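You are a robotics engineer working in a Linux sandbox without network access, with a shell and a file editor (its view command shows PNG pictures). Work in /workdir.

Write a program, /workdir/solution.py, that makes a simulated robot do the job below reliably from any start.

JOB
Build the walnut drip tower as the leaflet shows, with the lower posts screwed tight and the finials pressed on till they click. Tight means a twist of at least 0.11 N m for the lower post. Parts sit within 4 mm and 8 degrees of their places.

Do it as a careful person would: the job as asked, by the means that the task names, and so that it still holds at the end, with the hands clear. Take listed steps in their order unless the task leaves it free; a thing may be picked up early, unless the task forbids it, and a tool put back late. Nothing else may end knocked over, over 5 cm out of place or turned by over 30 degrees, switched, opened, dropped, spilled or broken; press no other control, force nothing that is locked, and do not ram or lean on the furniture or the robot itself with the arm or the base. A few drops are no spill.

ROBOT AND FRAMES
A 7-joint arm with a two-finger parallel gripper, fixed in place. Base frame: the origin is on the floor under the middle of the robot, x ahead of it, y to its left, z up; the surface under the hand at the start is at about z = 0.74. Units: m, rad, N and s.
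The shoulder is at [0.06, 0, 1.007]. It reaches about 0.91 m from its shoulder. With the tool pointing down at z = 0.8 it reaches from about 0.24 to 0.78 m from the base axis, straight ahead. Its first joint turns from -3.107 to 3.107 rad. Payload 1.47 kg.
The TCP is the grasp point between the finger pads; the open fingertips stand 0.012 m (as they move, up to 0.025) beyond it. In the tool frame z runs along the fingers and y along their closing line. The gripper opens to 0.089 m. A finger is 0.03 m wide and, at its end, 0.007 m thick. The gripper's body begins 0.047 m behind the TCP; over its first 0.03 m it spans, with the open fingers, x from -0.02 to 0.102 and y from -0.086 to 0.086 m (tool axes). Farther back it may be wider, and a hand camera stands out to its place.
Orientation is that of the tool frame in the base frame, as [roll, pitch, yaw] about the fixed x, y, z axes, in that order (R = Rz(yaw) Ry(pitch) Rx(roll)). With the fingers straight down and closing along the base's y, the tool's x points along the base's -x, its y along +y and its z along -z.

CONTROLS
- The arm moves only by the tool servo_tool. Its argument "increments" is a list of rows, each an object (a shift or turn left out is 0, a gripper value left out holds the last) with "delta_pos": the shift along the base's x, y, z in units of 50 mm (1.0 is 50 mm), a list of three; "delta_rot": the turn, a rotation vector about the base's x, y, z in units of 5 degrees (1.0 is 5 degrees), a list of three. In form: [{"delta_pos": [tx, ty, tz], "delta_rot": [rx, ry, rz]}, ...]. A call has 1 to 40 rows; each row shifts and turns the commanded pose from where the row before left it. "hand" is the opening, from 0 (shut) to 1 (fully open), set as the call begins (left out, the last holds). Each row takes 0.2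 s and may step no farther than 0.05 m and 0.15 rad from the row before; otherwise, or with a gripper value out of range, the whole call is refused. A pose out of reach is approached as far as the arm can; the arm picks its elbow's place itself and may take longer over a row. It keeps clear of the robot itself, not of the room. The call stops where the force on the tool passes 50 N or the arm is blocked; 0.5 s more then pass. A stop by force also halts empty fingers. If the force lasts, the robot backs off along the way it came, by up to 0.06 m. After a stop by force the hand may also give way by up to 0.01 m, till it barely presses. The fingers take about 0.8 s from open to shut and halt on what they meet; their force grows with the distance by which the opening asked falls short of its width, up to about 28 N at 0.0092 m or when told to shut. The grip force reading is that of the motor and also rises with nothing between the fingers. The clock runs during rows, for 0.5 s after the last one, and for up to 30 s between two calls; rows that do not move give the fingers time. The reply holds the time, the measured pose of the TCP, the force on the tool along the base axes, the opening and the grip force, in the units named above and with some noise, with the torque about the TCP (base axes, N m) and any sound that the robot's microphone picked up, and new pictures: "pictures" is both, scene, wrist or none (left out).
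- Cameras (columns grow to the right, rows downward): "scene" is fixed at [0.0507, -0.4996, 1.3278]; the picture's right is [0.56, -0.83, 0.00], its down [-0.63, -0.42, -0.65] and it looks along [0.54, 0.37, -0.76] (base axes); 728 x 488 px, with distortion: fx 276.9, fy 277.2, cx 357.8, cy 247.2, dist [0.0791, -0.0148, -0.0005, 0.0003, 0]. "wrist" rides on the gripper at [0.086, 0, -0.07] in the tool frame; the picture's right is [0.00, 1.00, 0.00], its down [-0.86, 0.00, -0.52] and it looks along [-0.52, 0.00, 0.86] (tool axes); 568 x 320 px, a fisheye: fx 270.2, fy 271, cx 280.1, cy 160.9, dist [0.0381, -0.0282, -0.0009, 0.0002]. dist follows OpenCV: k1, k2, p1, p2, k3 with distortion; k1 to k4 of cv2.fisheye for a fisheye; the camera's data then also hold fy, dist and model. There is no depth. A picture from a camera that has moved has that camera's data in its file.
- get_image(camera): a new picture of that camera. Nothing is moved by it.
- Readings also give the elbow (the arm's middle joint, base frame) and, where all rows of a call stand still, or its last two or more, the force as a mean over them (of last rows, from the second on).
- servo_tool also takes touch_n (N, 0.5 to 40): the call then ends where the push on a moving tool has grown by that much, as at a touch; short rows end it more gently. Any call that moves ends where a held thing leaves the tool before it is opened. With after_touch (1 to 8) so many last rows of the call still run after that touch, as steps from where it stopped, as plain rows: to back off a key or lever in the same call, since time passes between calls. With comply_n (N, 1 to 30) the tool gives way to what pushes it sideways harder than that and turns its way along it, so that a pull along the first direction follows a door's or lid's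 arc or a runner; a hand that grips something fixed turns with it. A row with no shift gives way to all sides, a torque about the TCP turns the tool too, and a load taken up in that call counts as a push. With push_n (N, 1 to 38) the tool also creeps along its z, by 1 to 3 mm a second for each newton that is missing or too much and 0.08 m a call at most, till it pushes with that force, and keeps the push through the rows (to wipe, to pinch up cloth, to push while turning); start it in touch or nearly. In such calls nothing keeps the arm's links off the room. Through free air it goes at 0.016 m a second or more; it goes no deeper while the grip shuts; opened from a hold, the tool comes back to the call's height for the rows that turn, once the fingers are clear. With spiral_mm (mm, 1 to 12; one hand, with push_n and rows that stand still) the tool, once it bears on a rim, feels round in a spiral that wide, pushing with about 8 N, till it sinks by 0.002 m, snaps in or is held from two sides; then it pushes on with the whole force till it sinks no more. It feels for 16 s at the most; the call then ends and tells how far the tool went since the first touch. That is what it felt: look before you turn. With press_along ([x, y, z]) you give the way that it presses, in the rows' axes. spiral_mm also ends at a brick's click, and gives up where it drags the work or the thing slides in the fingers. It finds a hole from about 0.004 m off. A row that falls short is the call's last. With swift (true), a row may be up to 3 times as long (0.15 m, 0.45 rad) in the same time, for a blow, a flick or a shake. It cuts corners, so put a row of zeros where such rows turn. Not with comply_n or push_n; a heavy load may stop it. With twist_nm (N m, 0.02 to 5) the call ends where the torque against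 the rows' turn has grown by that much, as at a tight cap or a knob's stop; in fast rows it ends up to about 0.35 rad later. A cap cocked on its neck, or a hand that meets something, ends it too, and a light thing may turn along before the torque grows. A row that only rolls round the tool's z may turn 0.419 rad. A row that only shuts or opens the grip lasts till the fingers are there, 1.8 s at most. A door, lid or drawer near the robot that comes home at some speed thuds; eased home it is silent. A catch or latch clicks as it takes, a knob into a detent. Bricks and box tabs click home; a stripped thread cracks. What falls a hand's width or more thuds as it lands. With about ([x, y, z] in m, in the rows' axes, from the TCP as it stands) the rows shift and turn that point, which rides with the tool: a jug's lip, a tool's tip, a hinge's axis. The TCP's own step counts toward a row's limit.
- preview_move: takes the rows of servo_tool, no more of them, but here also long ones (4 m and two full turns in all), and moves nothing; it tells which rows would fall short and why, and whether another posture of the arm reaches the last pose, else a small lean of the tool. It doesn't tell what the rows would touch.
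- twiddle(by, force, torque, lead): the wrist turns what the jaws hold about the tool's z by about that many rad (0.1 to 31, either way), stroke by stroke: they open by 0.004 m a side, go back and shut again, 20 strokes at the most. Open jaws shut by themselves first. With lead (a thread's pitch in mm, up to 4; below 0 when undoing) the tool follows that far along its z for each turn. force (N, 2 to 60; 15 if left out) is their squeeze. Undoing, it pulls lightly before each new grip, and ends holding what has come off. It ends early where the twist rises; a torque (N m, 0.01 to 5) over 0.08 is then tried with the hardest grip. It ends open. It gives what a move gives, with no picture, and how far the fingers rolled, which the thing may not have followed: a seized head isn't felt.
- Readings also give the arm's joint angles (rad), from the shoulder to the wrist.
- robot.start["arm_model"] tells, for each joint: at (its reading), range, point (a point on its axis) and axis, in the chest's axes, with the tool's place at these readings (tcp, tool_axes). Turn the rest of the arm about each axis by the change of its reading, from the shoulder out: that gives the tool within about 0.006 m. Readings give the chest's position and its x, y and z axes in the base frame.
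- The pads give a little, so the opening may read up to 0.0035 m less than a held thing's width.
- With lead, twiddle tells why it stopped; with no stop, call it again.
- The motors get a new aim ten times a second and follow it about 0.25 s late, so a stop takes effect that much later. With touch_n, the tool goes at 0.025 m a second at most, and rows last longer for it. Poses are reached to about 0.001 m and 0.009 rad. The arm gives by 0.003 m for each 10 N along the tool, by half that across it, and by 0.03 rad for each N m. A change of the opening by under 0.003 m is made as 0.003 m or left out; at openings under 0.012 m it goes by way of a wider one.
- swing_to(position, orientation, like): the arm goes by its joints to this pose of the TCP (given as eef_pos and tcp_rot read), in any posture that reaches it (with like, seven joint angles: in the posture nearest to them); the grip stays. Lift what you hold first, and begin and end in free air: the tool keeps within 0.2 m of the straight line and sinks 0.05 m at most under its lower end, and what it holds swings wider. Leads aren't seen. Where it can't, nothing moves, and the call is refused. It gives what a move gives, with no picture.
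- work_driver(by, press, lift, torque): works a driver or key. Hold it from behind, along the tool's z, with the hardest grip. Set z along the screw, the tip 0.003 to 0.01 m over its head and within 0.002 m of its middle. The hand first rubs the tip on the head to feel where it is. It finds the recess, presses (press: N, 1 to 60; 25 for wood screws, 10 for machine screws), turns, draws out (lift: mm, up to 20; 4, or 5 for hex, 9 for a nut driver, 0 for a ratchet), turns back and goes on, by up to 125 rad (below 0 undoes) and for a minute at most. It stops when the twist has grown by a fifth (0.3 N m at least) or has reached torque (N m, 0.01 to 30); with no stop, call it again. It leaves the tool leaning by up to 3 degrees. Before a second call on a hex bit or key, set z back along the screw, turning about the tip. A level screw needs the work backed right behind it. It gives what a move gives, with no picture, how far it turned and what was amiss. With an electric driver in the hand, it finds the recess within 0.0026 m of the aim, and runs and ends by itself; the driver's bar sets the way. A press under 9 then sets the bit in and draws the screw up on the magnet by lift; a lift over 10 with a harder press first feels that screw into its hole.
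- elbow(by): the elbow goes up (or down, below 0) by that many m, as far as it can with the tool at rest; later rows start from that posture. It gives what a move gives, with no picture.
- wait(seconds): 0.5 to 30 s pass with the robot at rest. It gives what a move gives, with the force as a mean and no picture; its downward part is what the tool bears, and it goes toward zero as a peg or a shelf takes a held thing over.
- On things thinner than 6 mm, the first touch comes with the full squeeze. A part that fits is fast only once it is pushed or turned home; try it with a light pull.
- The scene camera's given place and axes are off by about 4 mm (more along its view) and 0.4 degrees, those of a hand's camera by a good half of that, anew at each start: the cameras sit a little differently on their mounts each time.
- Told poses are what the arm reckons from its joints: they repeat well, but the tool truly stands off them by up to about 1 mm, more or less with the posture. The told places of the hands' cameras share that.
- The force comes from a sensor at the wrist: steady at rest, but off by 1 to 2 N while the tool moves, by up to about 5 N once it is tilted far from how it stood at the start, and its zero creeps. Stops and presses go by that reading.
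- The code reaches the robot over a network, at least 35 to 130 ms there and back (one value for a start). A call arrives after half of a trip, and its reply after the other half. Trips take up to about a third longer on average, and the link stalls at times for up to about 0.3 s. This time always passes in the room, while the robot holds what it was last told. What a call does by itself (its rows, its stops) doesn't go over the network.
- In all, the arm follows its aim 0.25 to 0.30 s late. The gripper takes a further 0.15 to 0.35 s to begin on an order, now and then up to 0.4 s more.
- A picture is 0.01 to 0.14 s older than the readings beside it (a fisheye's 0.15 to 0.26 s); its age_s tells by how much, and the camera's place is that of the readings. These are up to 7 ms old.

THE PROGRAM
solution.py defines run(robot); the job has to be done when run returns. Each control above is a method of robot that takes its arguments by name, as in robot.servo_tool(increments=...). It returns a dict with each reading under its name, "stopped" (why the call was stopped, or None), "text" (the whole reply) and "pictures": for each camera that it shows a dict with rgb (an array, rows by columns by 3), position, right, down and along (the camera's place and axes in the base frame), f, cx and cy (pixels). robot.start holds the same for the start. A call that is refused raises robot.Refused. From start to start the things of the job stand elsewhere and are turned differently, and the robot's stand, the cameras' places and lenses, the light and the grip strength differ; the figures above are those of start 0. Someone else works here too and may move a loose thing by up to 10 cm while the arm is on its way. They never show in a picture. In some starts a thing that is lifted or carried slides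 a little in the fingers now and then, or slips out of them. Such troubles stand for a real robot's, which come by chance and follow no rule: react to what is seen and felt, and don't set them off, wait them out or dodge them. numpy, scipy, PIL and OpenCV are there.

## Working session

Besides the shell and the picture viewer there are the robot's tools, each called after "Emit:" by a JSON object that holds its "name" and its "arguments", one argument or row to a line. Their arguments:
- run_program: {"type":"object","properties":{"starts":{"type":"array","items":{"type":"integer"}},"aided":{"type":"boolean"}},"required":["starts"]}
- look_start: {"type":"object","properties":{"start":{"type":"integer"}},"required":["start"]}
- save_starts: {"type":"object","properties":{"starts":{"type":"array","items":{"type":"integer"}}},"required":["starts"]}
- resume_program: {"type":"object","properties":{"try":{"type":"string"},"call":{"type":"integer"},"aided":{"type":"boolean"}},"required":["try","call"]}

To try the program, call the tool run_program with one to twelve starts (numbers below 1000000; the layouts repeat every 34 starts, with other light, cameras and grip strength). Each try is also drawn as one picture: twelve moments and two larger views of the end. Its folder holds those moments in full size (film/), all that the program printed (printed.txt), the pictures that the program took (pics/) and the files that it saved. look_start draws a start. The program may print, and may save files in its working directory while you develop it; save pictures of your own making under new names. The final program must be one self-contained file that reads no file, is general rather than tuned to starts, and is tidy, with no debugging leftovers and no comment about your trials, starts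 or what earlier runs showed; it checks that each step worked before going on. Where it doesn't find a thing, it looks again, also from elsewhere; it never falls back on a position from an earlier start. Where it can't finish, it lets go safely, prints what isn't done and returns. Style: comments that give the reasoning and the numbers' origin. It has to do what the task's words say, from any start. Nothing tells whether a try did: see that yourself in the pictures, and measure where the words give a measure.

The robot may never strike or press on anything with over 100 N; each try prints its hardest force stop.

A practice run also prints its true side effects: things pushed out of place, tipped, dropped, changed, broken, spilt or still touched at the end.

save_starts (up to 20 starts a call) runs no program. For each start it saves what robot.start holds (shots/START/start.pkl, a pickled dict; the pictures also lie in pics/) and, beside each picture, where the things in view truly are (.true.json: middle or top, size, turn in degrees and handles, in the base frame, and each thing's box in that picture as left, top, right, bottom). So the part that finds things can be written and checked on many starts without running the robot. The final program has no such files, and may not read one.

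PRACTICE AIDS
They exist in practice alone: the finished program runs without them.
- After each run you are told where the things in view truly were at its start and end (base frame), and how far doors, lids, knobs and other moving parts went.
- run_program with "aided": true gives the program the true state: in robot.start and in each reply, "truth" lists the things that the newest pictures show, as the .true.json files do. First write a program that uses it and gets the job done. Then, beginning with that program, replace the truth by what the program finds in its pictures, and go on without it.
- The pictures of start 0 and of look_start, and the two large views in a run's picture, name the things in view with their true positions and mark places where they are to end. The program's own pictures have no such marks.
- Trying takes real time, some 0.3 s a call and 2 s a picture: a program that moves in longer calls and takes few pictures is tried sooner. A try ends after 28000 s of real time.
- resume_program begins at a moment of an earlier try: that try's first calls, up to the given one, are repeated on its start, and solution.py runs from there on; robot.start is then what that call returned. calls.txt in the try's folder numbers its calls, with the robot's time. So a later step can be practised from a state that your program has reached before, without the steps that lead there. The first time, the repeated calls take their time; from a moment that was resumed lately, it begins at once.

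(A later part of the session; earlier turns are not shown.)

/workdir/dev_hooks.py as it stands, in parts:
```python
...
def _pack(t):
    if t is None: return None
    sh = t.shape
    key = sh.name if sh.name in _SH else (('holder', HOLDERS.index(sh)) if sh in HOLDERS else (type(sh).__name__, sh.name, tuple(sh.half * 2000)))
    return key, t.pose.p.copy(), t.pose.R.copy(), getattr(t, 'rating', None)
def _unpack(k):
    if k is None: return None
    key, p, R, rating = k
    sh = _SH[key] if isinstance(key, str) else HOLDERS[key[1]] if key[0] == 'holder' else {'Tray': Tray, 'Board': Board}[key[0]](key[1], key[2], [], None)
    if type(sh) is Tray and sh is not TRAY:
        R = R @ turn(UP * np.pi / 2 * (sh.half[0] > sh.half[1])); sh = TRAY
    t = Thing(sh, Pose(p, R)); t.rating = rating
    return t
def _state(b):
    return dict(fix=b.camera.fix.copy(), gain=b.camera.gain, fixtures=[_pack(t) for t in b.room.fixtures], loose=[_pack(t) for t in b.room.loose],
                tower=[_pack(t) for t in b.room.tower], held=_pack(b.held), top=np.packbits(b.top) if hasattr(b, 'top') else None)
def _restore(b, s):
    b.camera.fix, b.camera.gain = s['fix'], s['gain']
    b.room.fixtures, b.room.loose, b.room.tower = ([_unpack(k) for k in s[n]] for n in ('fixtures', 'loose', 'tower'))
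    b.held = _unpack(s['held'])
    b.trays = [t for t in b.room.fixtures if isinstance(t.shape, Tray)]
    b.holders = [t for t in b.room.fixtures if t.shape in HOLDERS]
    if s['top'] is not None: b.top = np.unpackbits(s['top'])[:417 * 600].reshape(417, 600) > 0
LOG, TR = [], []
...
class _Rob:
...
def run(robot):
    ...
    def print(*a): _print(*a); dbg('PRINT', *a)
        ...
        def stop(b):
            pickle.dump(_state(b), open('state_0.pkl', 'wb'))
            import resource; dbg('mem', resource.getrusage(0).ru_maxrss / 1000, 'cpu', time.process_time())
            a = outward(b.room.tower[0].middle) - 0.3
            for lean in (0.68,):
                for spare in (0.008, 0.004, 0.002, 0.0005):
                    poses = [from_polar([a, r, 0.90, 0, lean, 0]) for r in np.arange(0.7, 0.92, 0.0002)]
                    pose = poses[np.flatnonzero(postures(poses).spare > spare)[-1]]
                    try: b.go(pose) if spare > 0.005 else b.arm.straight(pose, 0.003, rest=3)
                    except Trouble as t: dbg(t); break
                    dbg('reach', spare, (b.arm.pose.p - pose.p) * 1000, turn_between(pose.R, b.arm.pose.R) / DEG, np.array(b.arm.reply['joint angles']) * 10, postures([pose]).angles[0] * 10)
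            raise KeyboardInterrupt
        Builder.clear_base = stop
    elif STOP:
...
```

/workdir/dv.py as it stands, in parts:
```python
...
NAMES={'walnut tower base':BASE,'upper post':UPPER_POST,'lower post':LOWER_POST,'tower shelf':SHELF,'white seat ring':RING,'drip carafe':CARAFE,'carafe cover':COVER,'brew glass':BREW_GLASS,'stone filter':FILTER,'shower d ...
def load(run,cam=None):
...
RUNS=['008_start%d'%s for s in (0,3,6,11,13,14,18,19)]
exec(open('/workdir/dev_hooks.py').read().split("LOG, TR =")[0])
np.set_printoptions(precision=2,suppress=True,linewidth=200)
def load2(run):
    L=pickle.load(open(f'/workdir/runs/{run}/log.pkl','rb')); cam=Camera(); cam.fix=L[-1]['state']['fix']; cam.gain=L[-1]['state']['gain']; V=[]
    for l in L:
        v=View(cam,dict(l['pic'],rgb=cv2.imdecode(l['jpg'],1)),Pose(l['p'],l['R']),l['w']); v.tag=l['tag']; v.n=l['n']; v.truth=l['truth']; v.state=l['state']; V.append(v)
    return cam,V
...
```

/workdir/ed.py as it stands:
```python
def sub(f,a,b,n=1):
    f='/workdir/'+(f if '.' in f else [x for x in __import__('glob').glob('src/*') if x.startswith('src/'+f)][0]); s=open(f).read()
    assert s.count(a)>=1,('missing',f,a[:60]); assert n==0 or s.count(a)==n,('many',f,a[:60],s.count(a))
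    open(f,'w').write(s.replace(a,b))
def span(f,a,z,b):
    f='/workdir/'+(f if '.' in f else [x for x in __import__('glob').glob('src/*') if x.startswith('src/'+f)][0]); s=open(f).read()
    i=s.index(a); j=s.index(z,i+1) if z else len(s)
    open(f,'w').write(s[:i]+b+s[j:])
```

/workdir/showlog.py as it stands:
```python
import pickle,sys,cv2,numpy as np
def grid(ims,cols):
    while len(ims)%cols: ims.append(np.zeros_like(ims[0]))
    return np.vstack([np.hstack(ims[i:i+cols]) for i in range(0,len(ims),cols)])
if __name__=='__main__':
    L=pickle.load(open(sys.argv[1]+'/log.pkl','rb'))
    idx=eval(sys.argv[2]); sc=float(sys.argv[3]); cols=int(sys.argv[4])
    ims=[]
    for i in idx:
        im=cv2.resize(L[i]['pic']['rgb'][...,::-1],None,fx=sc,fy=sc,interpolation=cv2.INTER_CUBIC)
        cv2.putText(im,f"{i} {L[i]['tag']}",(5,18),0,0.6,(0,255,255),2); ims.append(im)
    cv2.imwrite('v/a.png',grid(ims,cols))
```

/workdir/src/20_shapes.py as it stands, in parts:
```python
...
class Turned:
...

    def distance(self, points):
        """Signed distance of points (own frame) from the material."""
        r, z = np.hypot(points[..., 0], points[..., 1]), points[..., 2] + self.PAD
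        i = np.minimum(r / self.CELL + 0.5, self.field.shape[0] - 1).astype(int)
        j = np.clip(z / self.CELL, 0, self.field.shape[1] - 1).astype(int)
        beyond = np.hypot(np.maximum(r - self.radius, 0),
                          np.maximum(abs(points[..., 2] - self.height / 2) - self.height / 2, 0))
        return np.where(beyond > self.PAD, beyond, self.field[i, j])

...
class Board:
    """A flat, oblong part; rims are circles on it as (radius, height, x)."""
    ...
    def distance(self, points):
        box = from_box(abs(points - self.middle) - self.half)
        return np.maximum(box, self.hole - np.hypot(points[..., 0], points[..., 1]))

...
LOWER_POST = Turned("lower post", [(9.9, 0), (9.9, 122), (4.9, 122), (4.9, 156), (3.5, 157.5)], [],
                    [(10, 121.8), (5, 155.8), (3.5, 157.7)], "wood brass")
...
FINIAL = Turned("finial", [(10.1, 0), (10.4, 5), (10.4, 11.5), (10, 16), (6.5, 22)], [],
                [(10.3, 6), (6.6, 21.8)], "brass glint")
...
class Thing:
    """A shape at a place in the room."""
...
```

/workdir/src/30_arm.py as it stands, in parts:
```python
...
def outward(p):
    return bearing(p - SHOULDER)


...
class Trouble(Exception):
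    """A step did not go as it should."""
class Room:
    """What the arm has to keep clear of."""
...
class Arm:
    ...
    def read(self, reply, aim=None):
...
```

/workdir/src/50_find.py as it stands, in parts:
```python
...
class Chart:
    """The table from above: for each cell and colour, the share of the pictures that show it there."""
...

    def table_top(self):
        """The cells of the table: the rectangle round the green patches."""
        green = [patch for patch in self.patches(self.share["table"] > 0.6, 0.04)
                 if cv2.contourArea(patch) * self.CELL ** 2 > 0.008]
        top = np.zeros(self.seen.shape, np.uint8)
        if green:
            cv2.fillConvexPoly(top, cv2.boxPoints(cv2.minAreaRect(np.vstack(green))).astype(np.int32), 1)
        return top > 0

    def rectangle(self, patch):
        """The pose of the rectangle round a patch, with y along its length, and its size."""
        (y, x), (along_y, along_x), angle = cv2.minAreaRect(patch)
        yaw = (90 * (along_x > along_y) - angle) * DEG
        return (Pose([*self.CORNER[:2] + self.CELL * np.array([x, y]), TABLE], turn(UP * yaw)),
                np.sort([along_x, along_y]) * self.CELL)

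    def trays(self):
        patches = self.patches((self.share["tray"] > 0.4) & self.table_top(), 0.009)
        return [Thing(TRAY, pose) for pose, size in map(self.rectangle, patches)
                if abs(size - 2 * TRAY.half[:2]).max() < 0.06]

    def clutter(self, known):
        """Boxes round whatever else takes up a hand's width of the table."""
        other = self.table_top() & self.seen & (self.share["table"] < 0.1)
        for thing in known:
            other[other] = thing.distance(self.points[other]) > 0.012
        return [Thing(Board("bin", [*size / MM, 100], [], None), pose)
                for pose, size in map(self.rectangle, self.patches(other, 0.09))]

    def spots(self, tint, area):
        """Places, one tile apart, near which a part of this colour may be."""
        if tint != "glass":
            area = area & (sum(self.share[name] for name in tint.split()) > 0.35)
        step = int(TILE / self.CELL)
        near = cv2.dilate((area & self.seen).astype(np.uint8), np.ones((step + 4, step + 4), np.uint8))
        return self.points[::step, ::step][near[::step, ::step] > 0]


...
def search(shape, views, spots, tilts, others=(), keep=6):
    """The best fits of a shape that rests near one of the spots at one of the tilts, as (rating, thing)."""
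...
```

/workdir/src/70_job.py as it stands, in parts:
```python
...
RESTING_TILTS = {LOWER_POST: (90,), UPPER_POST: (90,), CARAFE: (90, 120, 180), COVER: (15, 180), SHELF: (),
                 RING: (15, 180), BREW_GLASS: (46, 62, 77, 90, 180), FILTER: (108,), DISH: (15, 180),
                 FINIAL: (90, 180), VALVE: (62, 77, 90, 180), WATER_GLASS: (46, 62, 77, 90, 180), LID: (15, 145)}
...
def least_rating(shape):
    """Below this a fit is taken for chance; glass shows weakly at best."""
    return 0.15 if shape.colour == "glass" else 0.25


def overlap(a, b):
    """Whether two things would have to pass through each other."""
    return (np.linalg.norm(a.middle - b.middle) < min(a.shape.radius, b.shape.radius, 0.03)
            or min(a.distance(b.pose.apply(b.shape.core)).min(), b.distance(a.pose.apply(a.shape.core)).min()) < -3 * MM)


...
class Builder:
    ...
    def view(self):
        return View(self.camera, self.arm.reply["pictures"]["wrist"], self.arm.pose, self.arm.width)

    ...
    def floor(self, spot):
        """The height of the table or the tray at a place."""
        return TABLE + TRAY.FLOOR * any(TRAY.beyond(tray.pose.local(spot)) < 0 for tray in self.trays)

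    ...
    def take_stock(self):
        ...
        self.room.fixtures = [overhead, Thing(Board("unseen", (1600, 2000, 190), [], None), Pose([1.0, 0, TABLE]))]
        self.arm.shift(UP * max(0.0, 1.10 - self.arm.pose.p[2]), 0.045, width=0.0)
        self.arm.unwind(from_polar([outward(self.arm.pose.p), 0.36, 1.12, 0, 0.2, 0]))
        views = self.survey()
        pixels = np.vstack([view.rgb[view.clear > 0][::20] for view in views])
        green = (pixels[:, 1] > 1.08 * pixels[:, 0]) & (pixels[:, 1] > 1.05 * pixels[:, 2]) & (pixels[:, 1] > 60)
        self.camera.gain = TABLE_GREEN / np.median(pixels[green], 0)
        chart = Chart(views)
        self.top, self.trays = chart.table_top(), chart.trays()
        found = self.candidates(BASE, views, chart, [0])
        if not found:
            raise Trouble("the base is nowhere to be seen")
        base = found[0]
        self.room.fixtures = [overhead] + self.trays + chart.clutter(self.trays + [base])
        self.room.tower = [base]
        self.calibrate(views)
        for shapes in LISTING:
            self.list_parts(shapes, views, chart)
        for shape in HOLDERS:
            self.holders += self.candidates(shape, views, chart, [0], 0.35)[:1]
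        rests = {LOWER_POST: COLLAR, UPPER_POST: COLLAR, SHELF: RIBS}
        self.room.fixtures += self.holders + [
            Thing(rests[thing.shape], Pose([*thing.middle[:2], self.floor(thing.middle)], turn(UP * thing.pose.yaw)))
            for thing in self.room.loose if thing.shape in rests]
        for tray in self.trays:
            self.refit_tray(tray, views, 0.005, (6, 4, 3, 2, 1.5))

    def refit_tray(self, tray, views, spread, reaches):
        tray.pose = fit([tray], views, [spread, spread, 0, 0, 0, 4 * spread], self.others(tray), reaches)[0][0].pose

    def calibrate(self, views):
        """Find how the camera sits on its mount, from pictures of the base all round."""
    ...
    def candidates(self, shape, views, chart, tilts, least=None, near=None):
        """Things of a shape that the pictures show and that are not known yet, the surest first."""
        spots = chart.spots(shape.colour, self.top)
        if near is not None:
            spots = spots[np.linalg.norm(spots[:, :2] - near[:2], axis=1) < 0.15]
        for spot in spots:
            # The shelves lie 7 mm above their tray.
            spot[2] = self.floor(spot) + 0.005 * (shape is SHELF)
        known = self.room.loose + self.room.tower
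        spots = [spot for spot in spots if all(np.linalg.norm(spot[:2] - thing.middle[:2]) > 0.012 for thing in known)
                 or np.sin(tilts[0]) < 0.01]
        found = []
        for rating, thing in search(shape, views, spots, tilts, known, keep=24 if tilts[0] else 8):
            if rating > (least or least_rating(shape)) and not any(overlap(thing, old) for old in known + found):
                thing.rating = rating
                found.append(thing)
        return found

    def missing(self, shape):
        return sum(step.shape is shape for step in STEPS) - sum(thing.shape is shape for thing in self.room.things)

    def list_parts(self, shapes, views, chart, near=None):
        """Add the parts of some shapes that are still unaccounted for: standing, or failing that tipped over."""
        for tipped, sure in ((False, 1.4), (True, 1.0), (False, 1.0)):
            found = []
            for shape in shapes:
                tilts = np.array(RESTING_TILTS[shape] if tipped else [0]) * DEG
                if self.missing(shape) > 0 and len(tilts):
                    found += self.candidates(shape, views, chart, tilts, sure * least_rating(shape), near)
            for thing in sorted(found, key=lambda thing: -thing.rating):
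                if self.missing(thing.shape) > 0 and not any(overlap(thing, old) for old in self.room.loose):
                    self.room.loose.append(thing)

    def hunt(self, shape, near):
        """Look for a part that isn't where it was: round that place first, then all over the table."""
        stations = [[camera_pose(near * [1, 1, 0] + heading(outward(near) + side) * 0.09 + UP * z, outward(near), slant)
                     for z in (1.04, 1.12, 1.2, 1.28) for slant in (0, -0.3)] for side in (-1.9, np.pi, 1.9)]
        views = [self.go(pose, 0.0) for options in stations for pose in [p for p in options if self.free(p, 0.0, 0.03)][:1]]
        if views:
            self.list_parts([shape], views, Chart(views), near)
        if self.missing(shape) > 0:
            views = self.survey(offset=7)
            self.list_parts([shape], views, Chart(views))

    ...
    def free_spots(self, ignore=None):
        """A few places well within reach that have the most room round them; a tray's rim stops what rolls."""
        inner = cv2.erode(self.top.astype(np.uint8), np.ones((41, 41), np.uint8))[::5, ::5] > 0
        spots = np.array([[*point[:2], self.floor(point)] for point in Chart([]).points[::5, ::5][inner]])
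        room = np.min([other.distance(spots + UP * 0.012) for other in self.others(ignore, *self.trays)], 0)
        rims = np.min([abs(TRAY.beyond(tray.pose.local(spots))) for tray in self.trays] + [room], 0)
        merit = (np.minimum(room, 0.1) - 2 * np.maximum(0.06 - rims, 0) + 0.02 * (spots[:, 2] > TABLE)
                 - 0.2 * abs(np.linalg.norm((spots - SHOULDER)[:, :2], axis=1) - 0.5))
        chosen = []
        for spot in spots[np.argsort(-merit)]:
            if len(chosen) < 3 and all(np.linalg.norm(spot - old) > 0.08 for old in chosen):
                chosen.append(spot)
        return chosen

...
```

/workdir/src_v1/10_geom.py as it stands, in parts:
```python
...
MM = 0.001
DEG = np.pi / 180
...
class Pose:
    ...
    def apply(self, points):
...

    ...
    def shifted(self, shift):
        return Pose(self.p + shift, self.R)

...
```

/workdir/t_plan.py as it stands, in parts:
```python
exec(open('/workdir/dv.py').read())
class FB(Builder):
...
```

View /workdir/v/a.png

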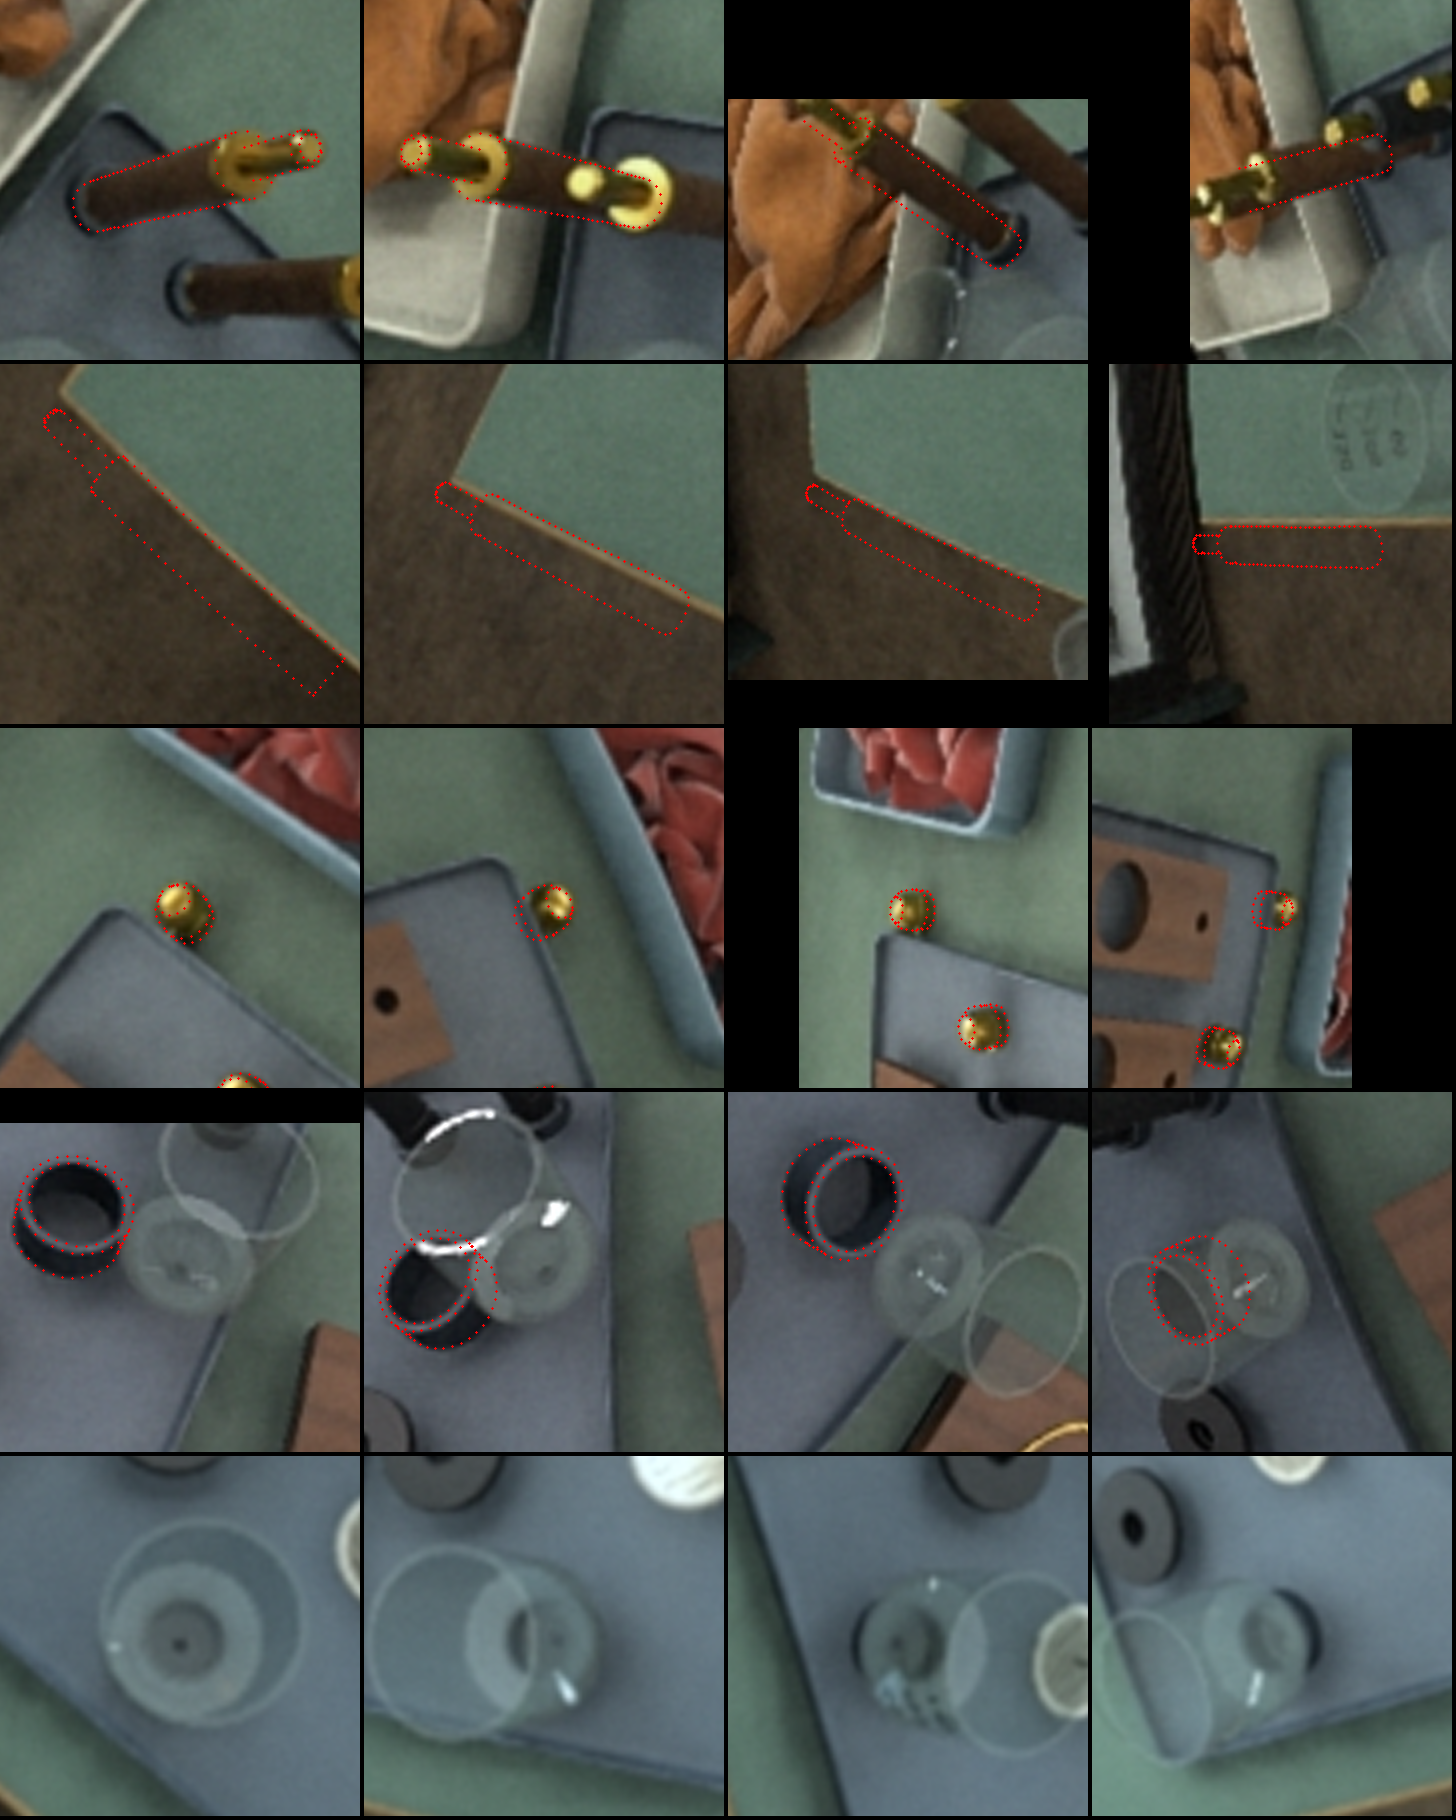

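```bash
cd /workdir; cat > /tmp/e.py <<'E'
from ed import *
span('50','    def table_top(self):','    def rectangle(','''    def table_top(self):
        """The table: the rectangle round the green patches."""
        green = [patch for patch in self.patches(self.share["table"] > 0.6, 0.04)
                 if cv2.contourArea(patch) * self.CELL ** 2 > 0.008]
        if not green:
            raise Trouble("the table is nowhere to be seen")
        pose, size = self.rectangle(np.vstack(green))
        return Thing(Board("table", [*size / MM, 200], [], None), pose)

''')
sub('50','''    def trays(self):
        patches = self.patches((self.share["tray"] > 0.4) & self.table_top(), 0.009)''','''    def trays(self, table):
        patches = self.patches((self.share["tray"] > 0.4) & (table.distance(self.points) < 0), 0.009)''')
sub('50','''    def clutter(self, known):''','''    def clutter(self, table, known):''')
sub('50','other = self.table_top() & self.seen','other = (table.distance(self.points) < 0) & self.seen')
sub('50','''    def spots(self, tint, area):
        """Places, one tile apart, near which a part of this colour may be."""
''','''    def spots(self, tint, table):
        """Places, one tile apart, near which a part of this colour may be."""
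        area = table.distance(self.points) < 0
''')
sub('70','''        self.top, self.trays = chart.table_top(), chart.trays()
''','''        self.table = chart.table_top()
        self.trays = chart.trays(self.table)
''')
sub('70','''        self.room.fixtures = [overhead] + self.trays + chart.clutter(self.trays + [base])
        self.room.tower = [base]
        self.calibrate(views)
''','''        # Behind the table stands a higher bench with the leaflet, so the hand keeps this side of the far edge.
        far = self.table.pose.R[:, 0] * np.sign(self.table.pose.R[:, 0] @ self.table.pose.p)
        bench = Thing(Board("bench", (400, 3000, 550), [], None), self.table.pose.shifted(far * (self.table.shape.half[0] + 0.21)))
        self.room.fixtures = [overhead, bench] + self.trays + chart.clutter(self.table, self.trays + [base])
        self.room.tower = [base]
        self.calibrate(views)
        for tray in self.trays:
            self.refit_tray(tray, views, 0.005, (6, 4, 3, 2, 1.5))
''')
sub('70','''            for thing in self.room.loose if thing.shape in rests]
        for tray in self.trays:
            self.refit_tray(tray, views, 0.005, (6, 4, 3, 2, 1.5))
''','''            for thing in self.room.loose if thing.shape in rests]
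''')
sub('70','spots = chart.spots(shape.colour, self.top)','spots = chart.spots(shape.colour, self.table)')
sub('70','''        for rating, thing in search(shape, views, spots, tilts, known, keep=24 if tilts[0] else 8):
            if rating > (least or least_rating(shape)) and not any(overlap(thing, old) for old in known + found):''',
'''        for rating, thing in search(shape, views, spots, tilts, known + self.trays, keep=24 if tilts[0] else 8):
            if (rating > (least or least_rating(shape)) and self.table.distance(thing.middle) < -5 * MM
                    and not any(overlap(thing, old) for old in known + found)):''')
span('70','        for tipped, sure in (','    def hunt(','''        for doubtful in (False, True):
            found = []
            for shape in shapes:
                if self.missing(shape) > 0:
                    # Parts mostly stand, so such a fit counts for more; a first round takes only those that are sure.
                    least = least_rating(shape) * (1 if doubtful else 1.4)
                    found += [(thing.rating * 1.25, thing) for thing in self.candidates(shape, views, chart, [0], least, near)]
                    if doubtful and RESTING_TILTS[shape]:
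                        tilts = np.array(RESTING_TILTS[shape]) * DEG
                        found += [(thing.rating, thing) for thing in self.candidates(shape, views, chart, tilts, least, near)]
            for _, thing in sorted(found, key=lambda pair: -pair[0]):
                if self.missing(thing.shape) > 0 and not any(overlap(thing, old) for old in self.room.loose):
                    self.room.loose.append(thing)

''')
sub('70','''        inner = cv2.erode(self.top.astype(np.uint8), np.ones((41, 41), np.uint8))[::5, ::5] > 0
        spots = np.array([[*point[:2], self.floor(point)] for point in Chart([]).points[::5, ::5][inner]])
''','''        grid = product(*(np.arange(0.06 - half, half - 0.06, 0.015) for half in self.table.shape.half[:2]), [0])
        spots = np.array([[*point[:2], self.floor(point)] for point in self.table.pose.apply(list(grid))])
''')
sub('20','''    def distance(self, points):
        box = from_box''','''    def distance(self, points):
        box = from_box''')
E
python3 /tmp/e.py
python3 - <<'E'
s=open('/workdir/dev_hooks.py').read()
s=s.replace("top=np.packbits(b.top) if hasattr(b, 'top') else None","table=_pack(getattr(b, 'table', None))")
s=s.replace("    if s['top'] is not None: b.top = np.unpackbits(s['top'])[:417 * 600].reshape(417, 600) > 0","    b.table = _unpack(s.get('table'))")
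a=s.index("            a = outward(b.room.tower[0].middle) - 0.3"); b=s.index("            raise KeyboardInterrupt\n        Builder.clear_base")
s=s[:a]+s[b:]
open('/workdir/dev_hooks.py','w').write(s)
E
cat > t_stock.py <<'E'
"""replay take_stock on logged pictures; saves stock/START.pkl"""
exec(open('/workdir/dv.py').read())
import os; os.makedirs('/workdir/stock',exist_ok=True)
class FB(Builder):
    def __init__(s,cam): s.room,s.camera,s.held,s.trays,s.holders=Room(),cam,None,[],[]
class Dummy:
    def __getattr__(s,k): return lambda *a,**k: None
for run in sys.argv[1:]:
    cam,V=load2(run); T=[]; start=int(run.split('start')[1])
    for v in V[:16]:
        for t in v.truth or []:
            if not any(u['name']==t['name'] and np.linalg.norm(np.subtract(u['centre'],t['centre']))<.01 for u in T): T.append(t)
    S=[v for v in V if 'survey<take_stock' in v.tag]; C=[v for v in V if 'calibrate' in v.tag]; t0=time.time()
    b=FB(cam); b.arm=Dummy(); b.arm.pose=S[0].hand; b.robot=Dummy(); b.robot.start={'pictures':{'scene':json.load(open(f'/workdir/runs/{run}/pics/000_scene.json'))}}
    b.survey=lambda: S; cam.fix=np.zeros(6); cam.gain=np.ones(3,'f')
    b.free=lambda *a: bool(C); b.go=lambda *a: C.pop(0)
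    b.take_stock()
    pickle.dump(_state(b),open(f'/workdir/stock/{start}.pkl','wb'))
    def lab(th):
        d=[np.linalg.norm(th.middle-t['centre']) for t in T if NAMES.get(t['name'],FINIAL if 'finial' in t['name'] else 0) is th.shape]
        return '' if not d or min(d)<.006 or (th.shape in (LOWER_POST,FINIAL) and len(d)<2) else f'!{min(d)*1000:.0f}'
    print(run,round(time.time()-t0),'s',(b.table.shape.half[:2]*2000).round(),[round(float(t.rating),2) for t in b.holders],len(b.trays),len(b.room.loose))
    print('   ',' '.join(f"{t.shape.name[:7]} {t.rating:.2f}{lab(t)}"+(f" T{t.pose.tilt/DEG:.0f}" if t.pose.tilt>.06 else '') for t in b.room.loose))
E
ls runs; (python3 t_stock.py 016_start{15,18,1,3,0,16} > /tmp/o1 2>&1 &  python3 t_stock.py 016_start{26,28,32,24} 015_start{6,13} > /tmp/o2 2>&1; wait); cat /tmp/o1 /tmp/o2
```

```text
002_start1
004_start0
005_start0
006_start2
007_start0
008_start0
008_start1
008_start11
008_start13
008_start14
008_start16
008_start18
008_start19
008_start20
008_start21
008_start3
008_start6
009_start3
009_start6
010_start3
011_start0
011_start13
011_start19
011_start21
011_start3
011_start6
012_start6
013_start6
014_start6
015_start0
015_start13
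015_start19
015_start21
015_start3
015_start6
016_start0
016_start1
016_start15
016_start16
016_start18
016_start24
016_start26
016_start28
016_start3
016_start32
Still running in the background as job /tmp/bash_jobs.1000/a931b5df38ab (pid 1913).
```

```bash
cat /tmp/o1 /tmp/o2; top -bn1 | head -12; env | grep -i "omp\|blas"; python3 -c "
import numpy; numpy.show_config()" | grep -i "name\|openblas" | head
```

```text
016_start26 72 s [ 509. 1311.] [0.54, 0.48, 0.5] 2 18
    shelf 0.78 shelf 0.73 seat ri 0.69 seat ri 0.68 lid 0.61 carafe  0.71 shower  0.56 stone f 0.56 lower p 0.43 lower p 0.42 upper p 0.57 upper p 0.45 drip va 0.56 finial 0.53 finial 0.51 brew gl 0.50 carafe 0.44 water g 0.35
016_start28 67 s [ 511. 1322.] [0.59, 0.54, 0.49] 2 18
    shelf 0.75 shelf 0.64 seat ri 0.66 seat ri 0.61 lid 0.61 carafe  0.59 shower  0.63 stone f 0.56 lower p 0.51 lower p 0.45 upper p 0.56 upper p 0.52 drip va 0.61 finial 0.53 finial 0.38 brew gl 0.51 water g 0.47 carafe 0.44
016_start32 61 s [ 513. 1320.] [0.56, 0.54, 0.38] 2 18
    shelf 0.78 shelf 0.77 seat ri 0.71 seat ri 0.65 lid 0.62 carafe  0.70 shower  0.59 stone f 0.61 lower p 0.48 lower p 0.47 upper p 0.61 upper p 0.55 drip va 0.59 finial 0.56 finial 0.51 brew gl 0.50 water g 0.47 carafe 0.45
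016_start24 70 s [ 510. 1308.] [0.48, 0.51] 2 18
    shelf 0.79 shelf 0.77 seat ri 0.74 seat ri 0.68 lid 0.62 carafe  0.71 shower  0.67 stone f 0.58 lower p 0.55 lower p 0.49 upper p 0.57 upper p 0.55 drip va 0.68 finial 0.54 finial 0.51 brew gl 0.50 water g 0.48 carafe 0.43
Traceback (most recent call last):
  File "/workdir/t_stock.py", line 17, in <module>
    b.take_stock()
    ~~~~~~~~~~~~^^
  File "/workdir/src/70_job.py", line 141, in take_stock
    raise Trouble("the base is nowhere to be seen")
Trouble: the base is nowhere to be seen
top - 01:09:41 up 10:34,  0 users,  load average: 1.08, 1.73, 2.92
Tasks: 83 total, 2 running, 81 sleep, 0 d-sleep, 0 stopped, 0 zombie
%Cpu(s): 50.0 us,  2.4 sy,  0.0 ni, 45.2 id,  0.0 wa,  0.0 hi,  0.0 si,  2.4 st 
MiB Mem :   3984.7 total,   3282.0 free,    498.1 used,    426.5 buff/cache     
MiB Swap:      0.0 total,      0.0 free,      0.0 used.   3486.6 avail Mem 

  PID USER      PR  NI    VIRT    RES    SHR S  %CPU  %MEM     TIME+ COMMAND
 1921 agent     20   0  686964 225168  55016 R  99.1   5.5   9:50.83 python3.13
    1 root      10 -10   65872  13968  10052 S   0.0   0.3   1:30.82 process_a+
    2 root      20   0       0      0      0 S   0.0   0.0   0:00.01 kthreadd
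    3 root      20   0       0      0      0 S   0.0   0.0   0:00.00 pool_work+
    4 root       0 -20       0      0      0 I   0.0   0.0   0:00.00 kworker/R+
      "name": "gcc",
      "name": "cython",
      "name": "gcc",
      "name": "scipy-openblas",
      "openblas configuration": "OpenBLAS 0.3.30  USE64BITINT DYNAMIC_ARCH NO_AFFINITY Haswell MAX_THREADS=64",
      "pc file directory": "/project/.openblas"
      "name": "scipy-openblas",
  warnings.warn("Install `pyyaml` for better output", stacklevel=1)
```

```bash
cd /workdir; cat /tmp/o1; ps aux | grep python | head; wc -l src/*; ls stock runs | head -80
```

```text
016_start15 119 s [ 509. 1302.] [0.56, 0.57, 0.53] 2 18
    shelf 0.74 shelf 0.72 seat ri 0.71 seat ri 0.69 lid 0.63 carafe  0.68 shower  0.64 stone f 0.57 lower p 0.38 lower p 0.34 upper p 0.55 upper p 0.55 drip va 0.44 T61 finial 0.55 finial 0.46 brew gl 0.51 carafe 0.51 water g 0.43
016_start18 239 s [ 507. 1311.] [0.58, 0.5, 0.52] 2 18
    shelf 0.79 shelf 0.73 seat ri 0.67 seat ri 0.65 lid 0.62 carafe  0.71 shower  0.63 stone f 0.56 lower p 0.44 lower p 0.41 upper p 0.56 upper p 0.51 drip va 0.65 finial 0.49 finial 0.45 carafe 0.49 water g 0.40 brew gl 0.32 T46
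016_start1 70 s [ 512. 1315.] [0.58, 0.61] 2 18
    shelf 0.80 shelf 0.74 seat ri 0.72 seat ri 0.68 lid 0.67 carafe  0.75 shower  0.65 stone f 0.47 lower p 0.50 lower p 0.48 upper p 0.58 upper p 0.54 drip va 0.59 finial 0.59 finial 0.56 brew gl 0.55 carafe 0.52 water g 0.41
016_start3 79 s [ 513. 1313.] [0.55, 0.47, 0.52] 2 18
    shelf 0.80 shelf 0.71 seat ri 0.71 seat ri 0.69 lid 0.61 carafe  0.57 shower  0.61 stone f 0.56 lower p 0.48 lower p 0.48 upper p 0.58 upper p 0.55 drip va 0.60 finial 0.50 finial 0.46 brew gl 0.48 carafe 0.47 water g 0.47
016_start0 97 s [ 509. 1315.] [0.61, 0.6, 0.5] 2 18
    shelf 0.82 shelf 0.81 seat ri 0.76 seat ri 0.75 lid 0.68 carafe  0.75 shower  0.65 stone f 0.63 lower p 0.61 lower p 0.56 upper p 0.68 upper p 0.65 drip va 0.45 T62 finial 0.57 finial 0.55 brew gl 0.57 carafe 0.53 water g 0.52
016_start16 70 s [ 510. 1302.] [0.38, 0.47, 0.47] 2 18
    shelf 0.72 shelf 0.70 seat ri 0.59 seat ri 0.56 lid 0.58 carafe  0.67 shower  0.52 stone f 0.53 lower p 0.44 lower p 0.44 upper p 0.49 upper p 0.47 drip va 0.53 finial 0.49 finial 0.47 brew gl 0.45 carafe 0.39 water g 0.38
agent     2093  0.0  0.0   4320  2664 ?        S    01:11   0:00 grep python
   92 src/10_geom.py
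  205 src/20_shapes.py
  267 src/30_arm.py
  255 src/40_sight.py
  174 src/50_find.py
  110 src/60_plan.py
  576 src/70_job.py
 1679 total
runs:
002_start1
004_start0
005_start0
006_start2
007_start0
008_start0
008_start1
008_start11
008_start13
008_start14
008_start16
008_start18
008_start19
008_start20
008_start21
008_start3
008_start6
009_start3
009_start6
010_start3
011_start0
011_start13
011_start19
011_start21
011_start3
011_start6
012_start6
013_start6
014_start6
015_start0
015_start13
015_start19
015_start21
015_start3
015_start6
016_start0
016_start1
016_start15
016_start16
016_start18
016_start24
016_start26
016_start28
016_start3
016_start32

stock:
0.pkl
1.pkl
15.pkl
16.pkl
18.pkl
24.pkl
26.pkl
28.pkl
3.pkl
32.pkl
```

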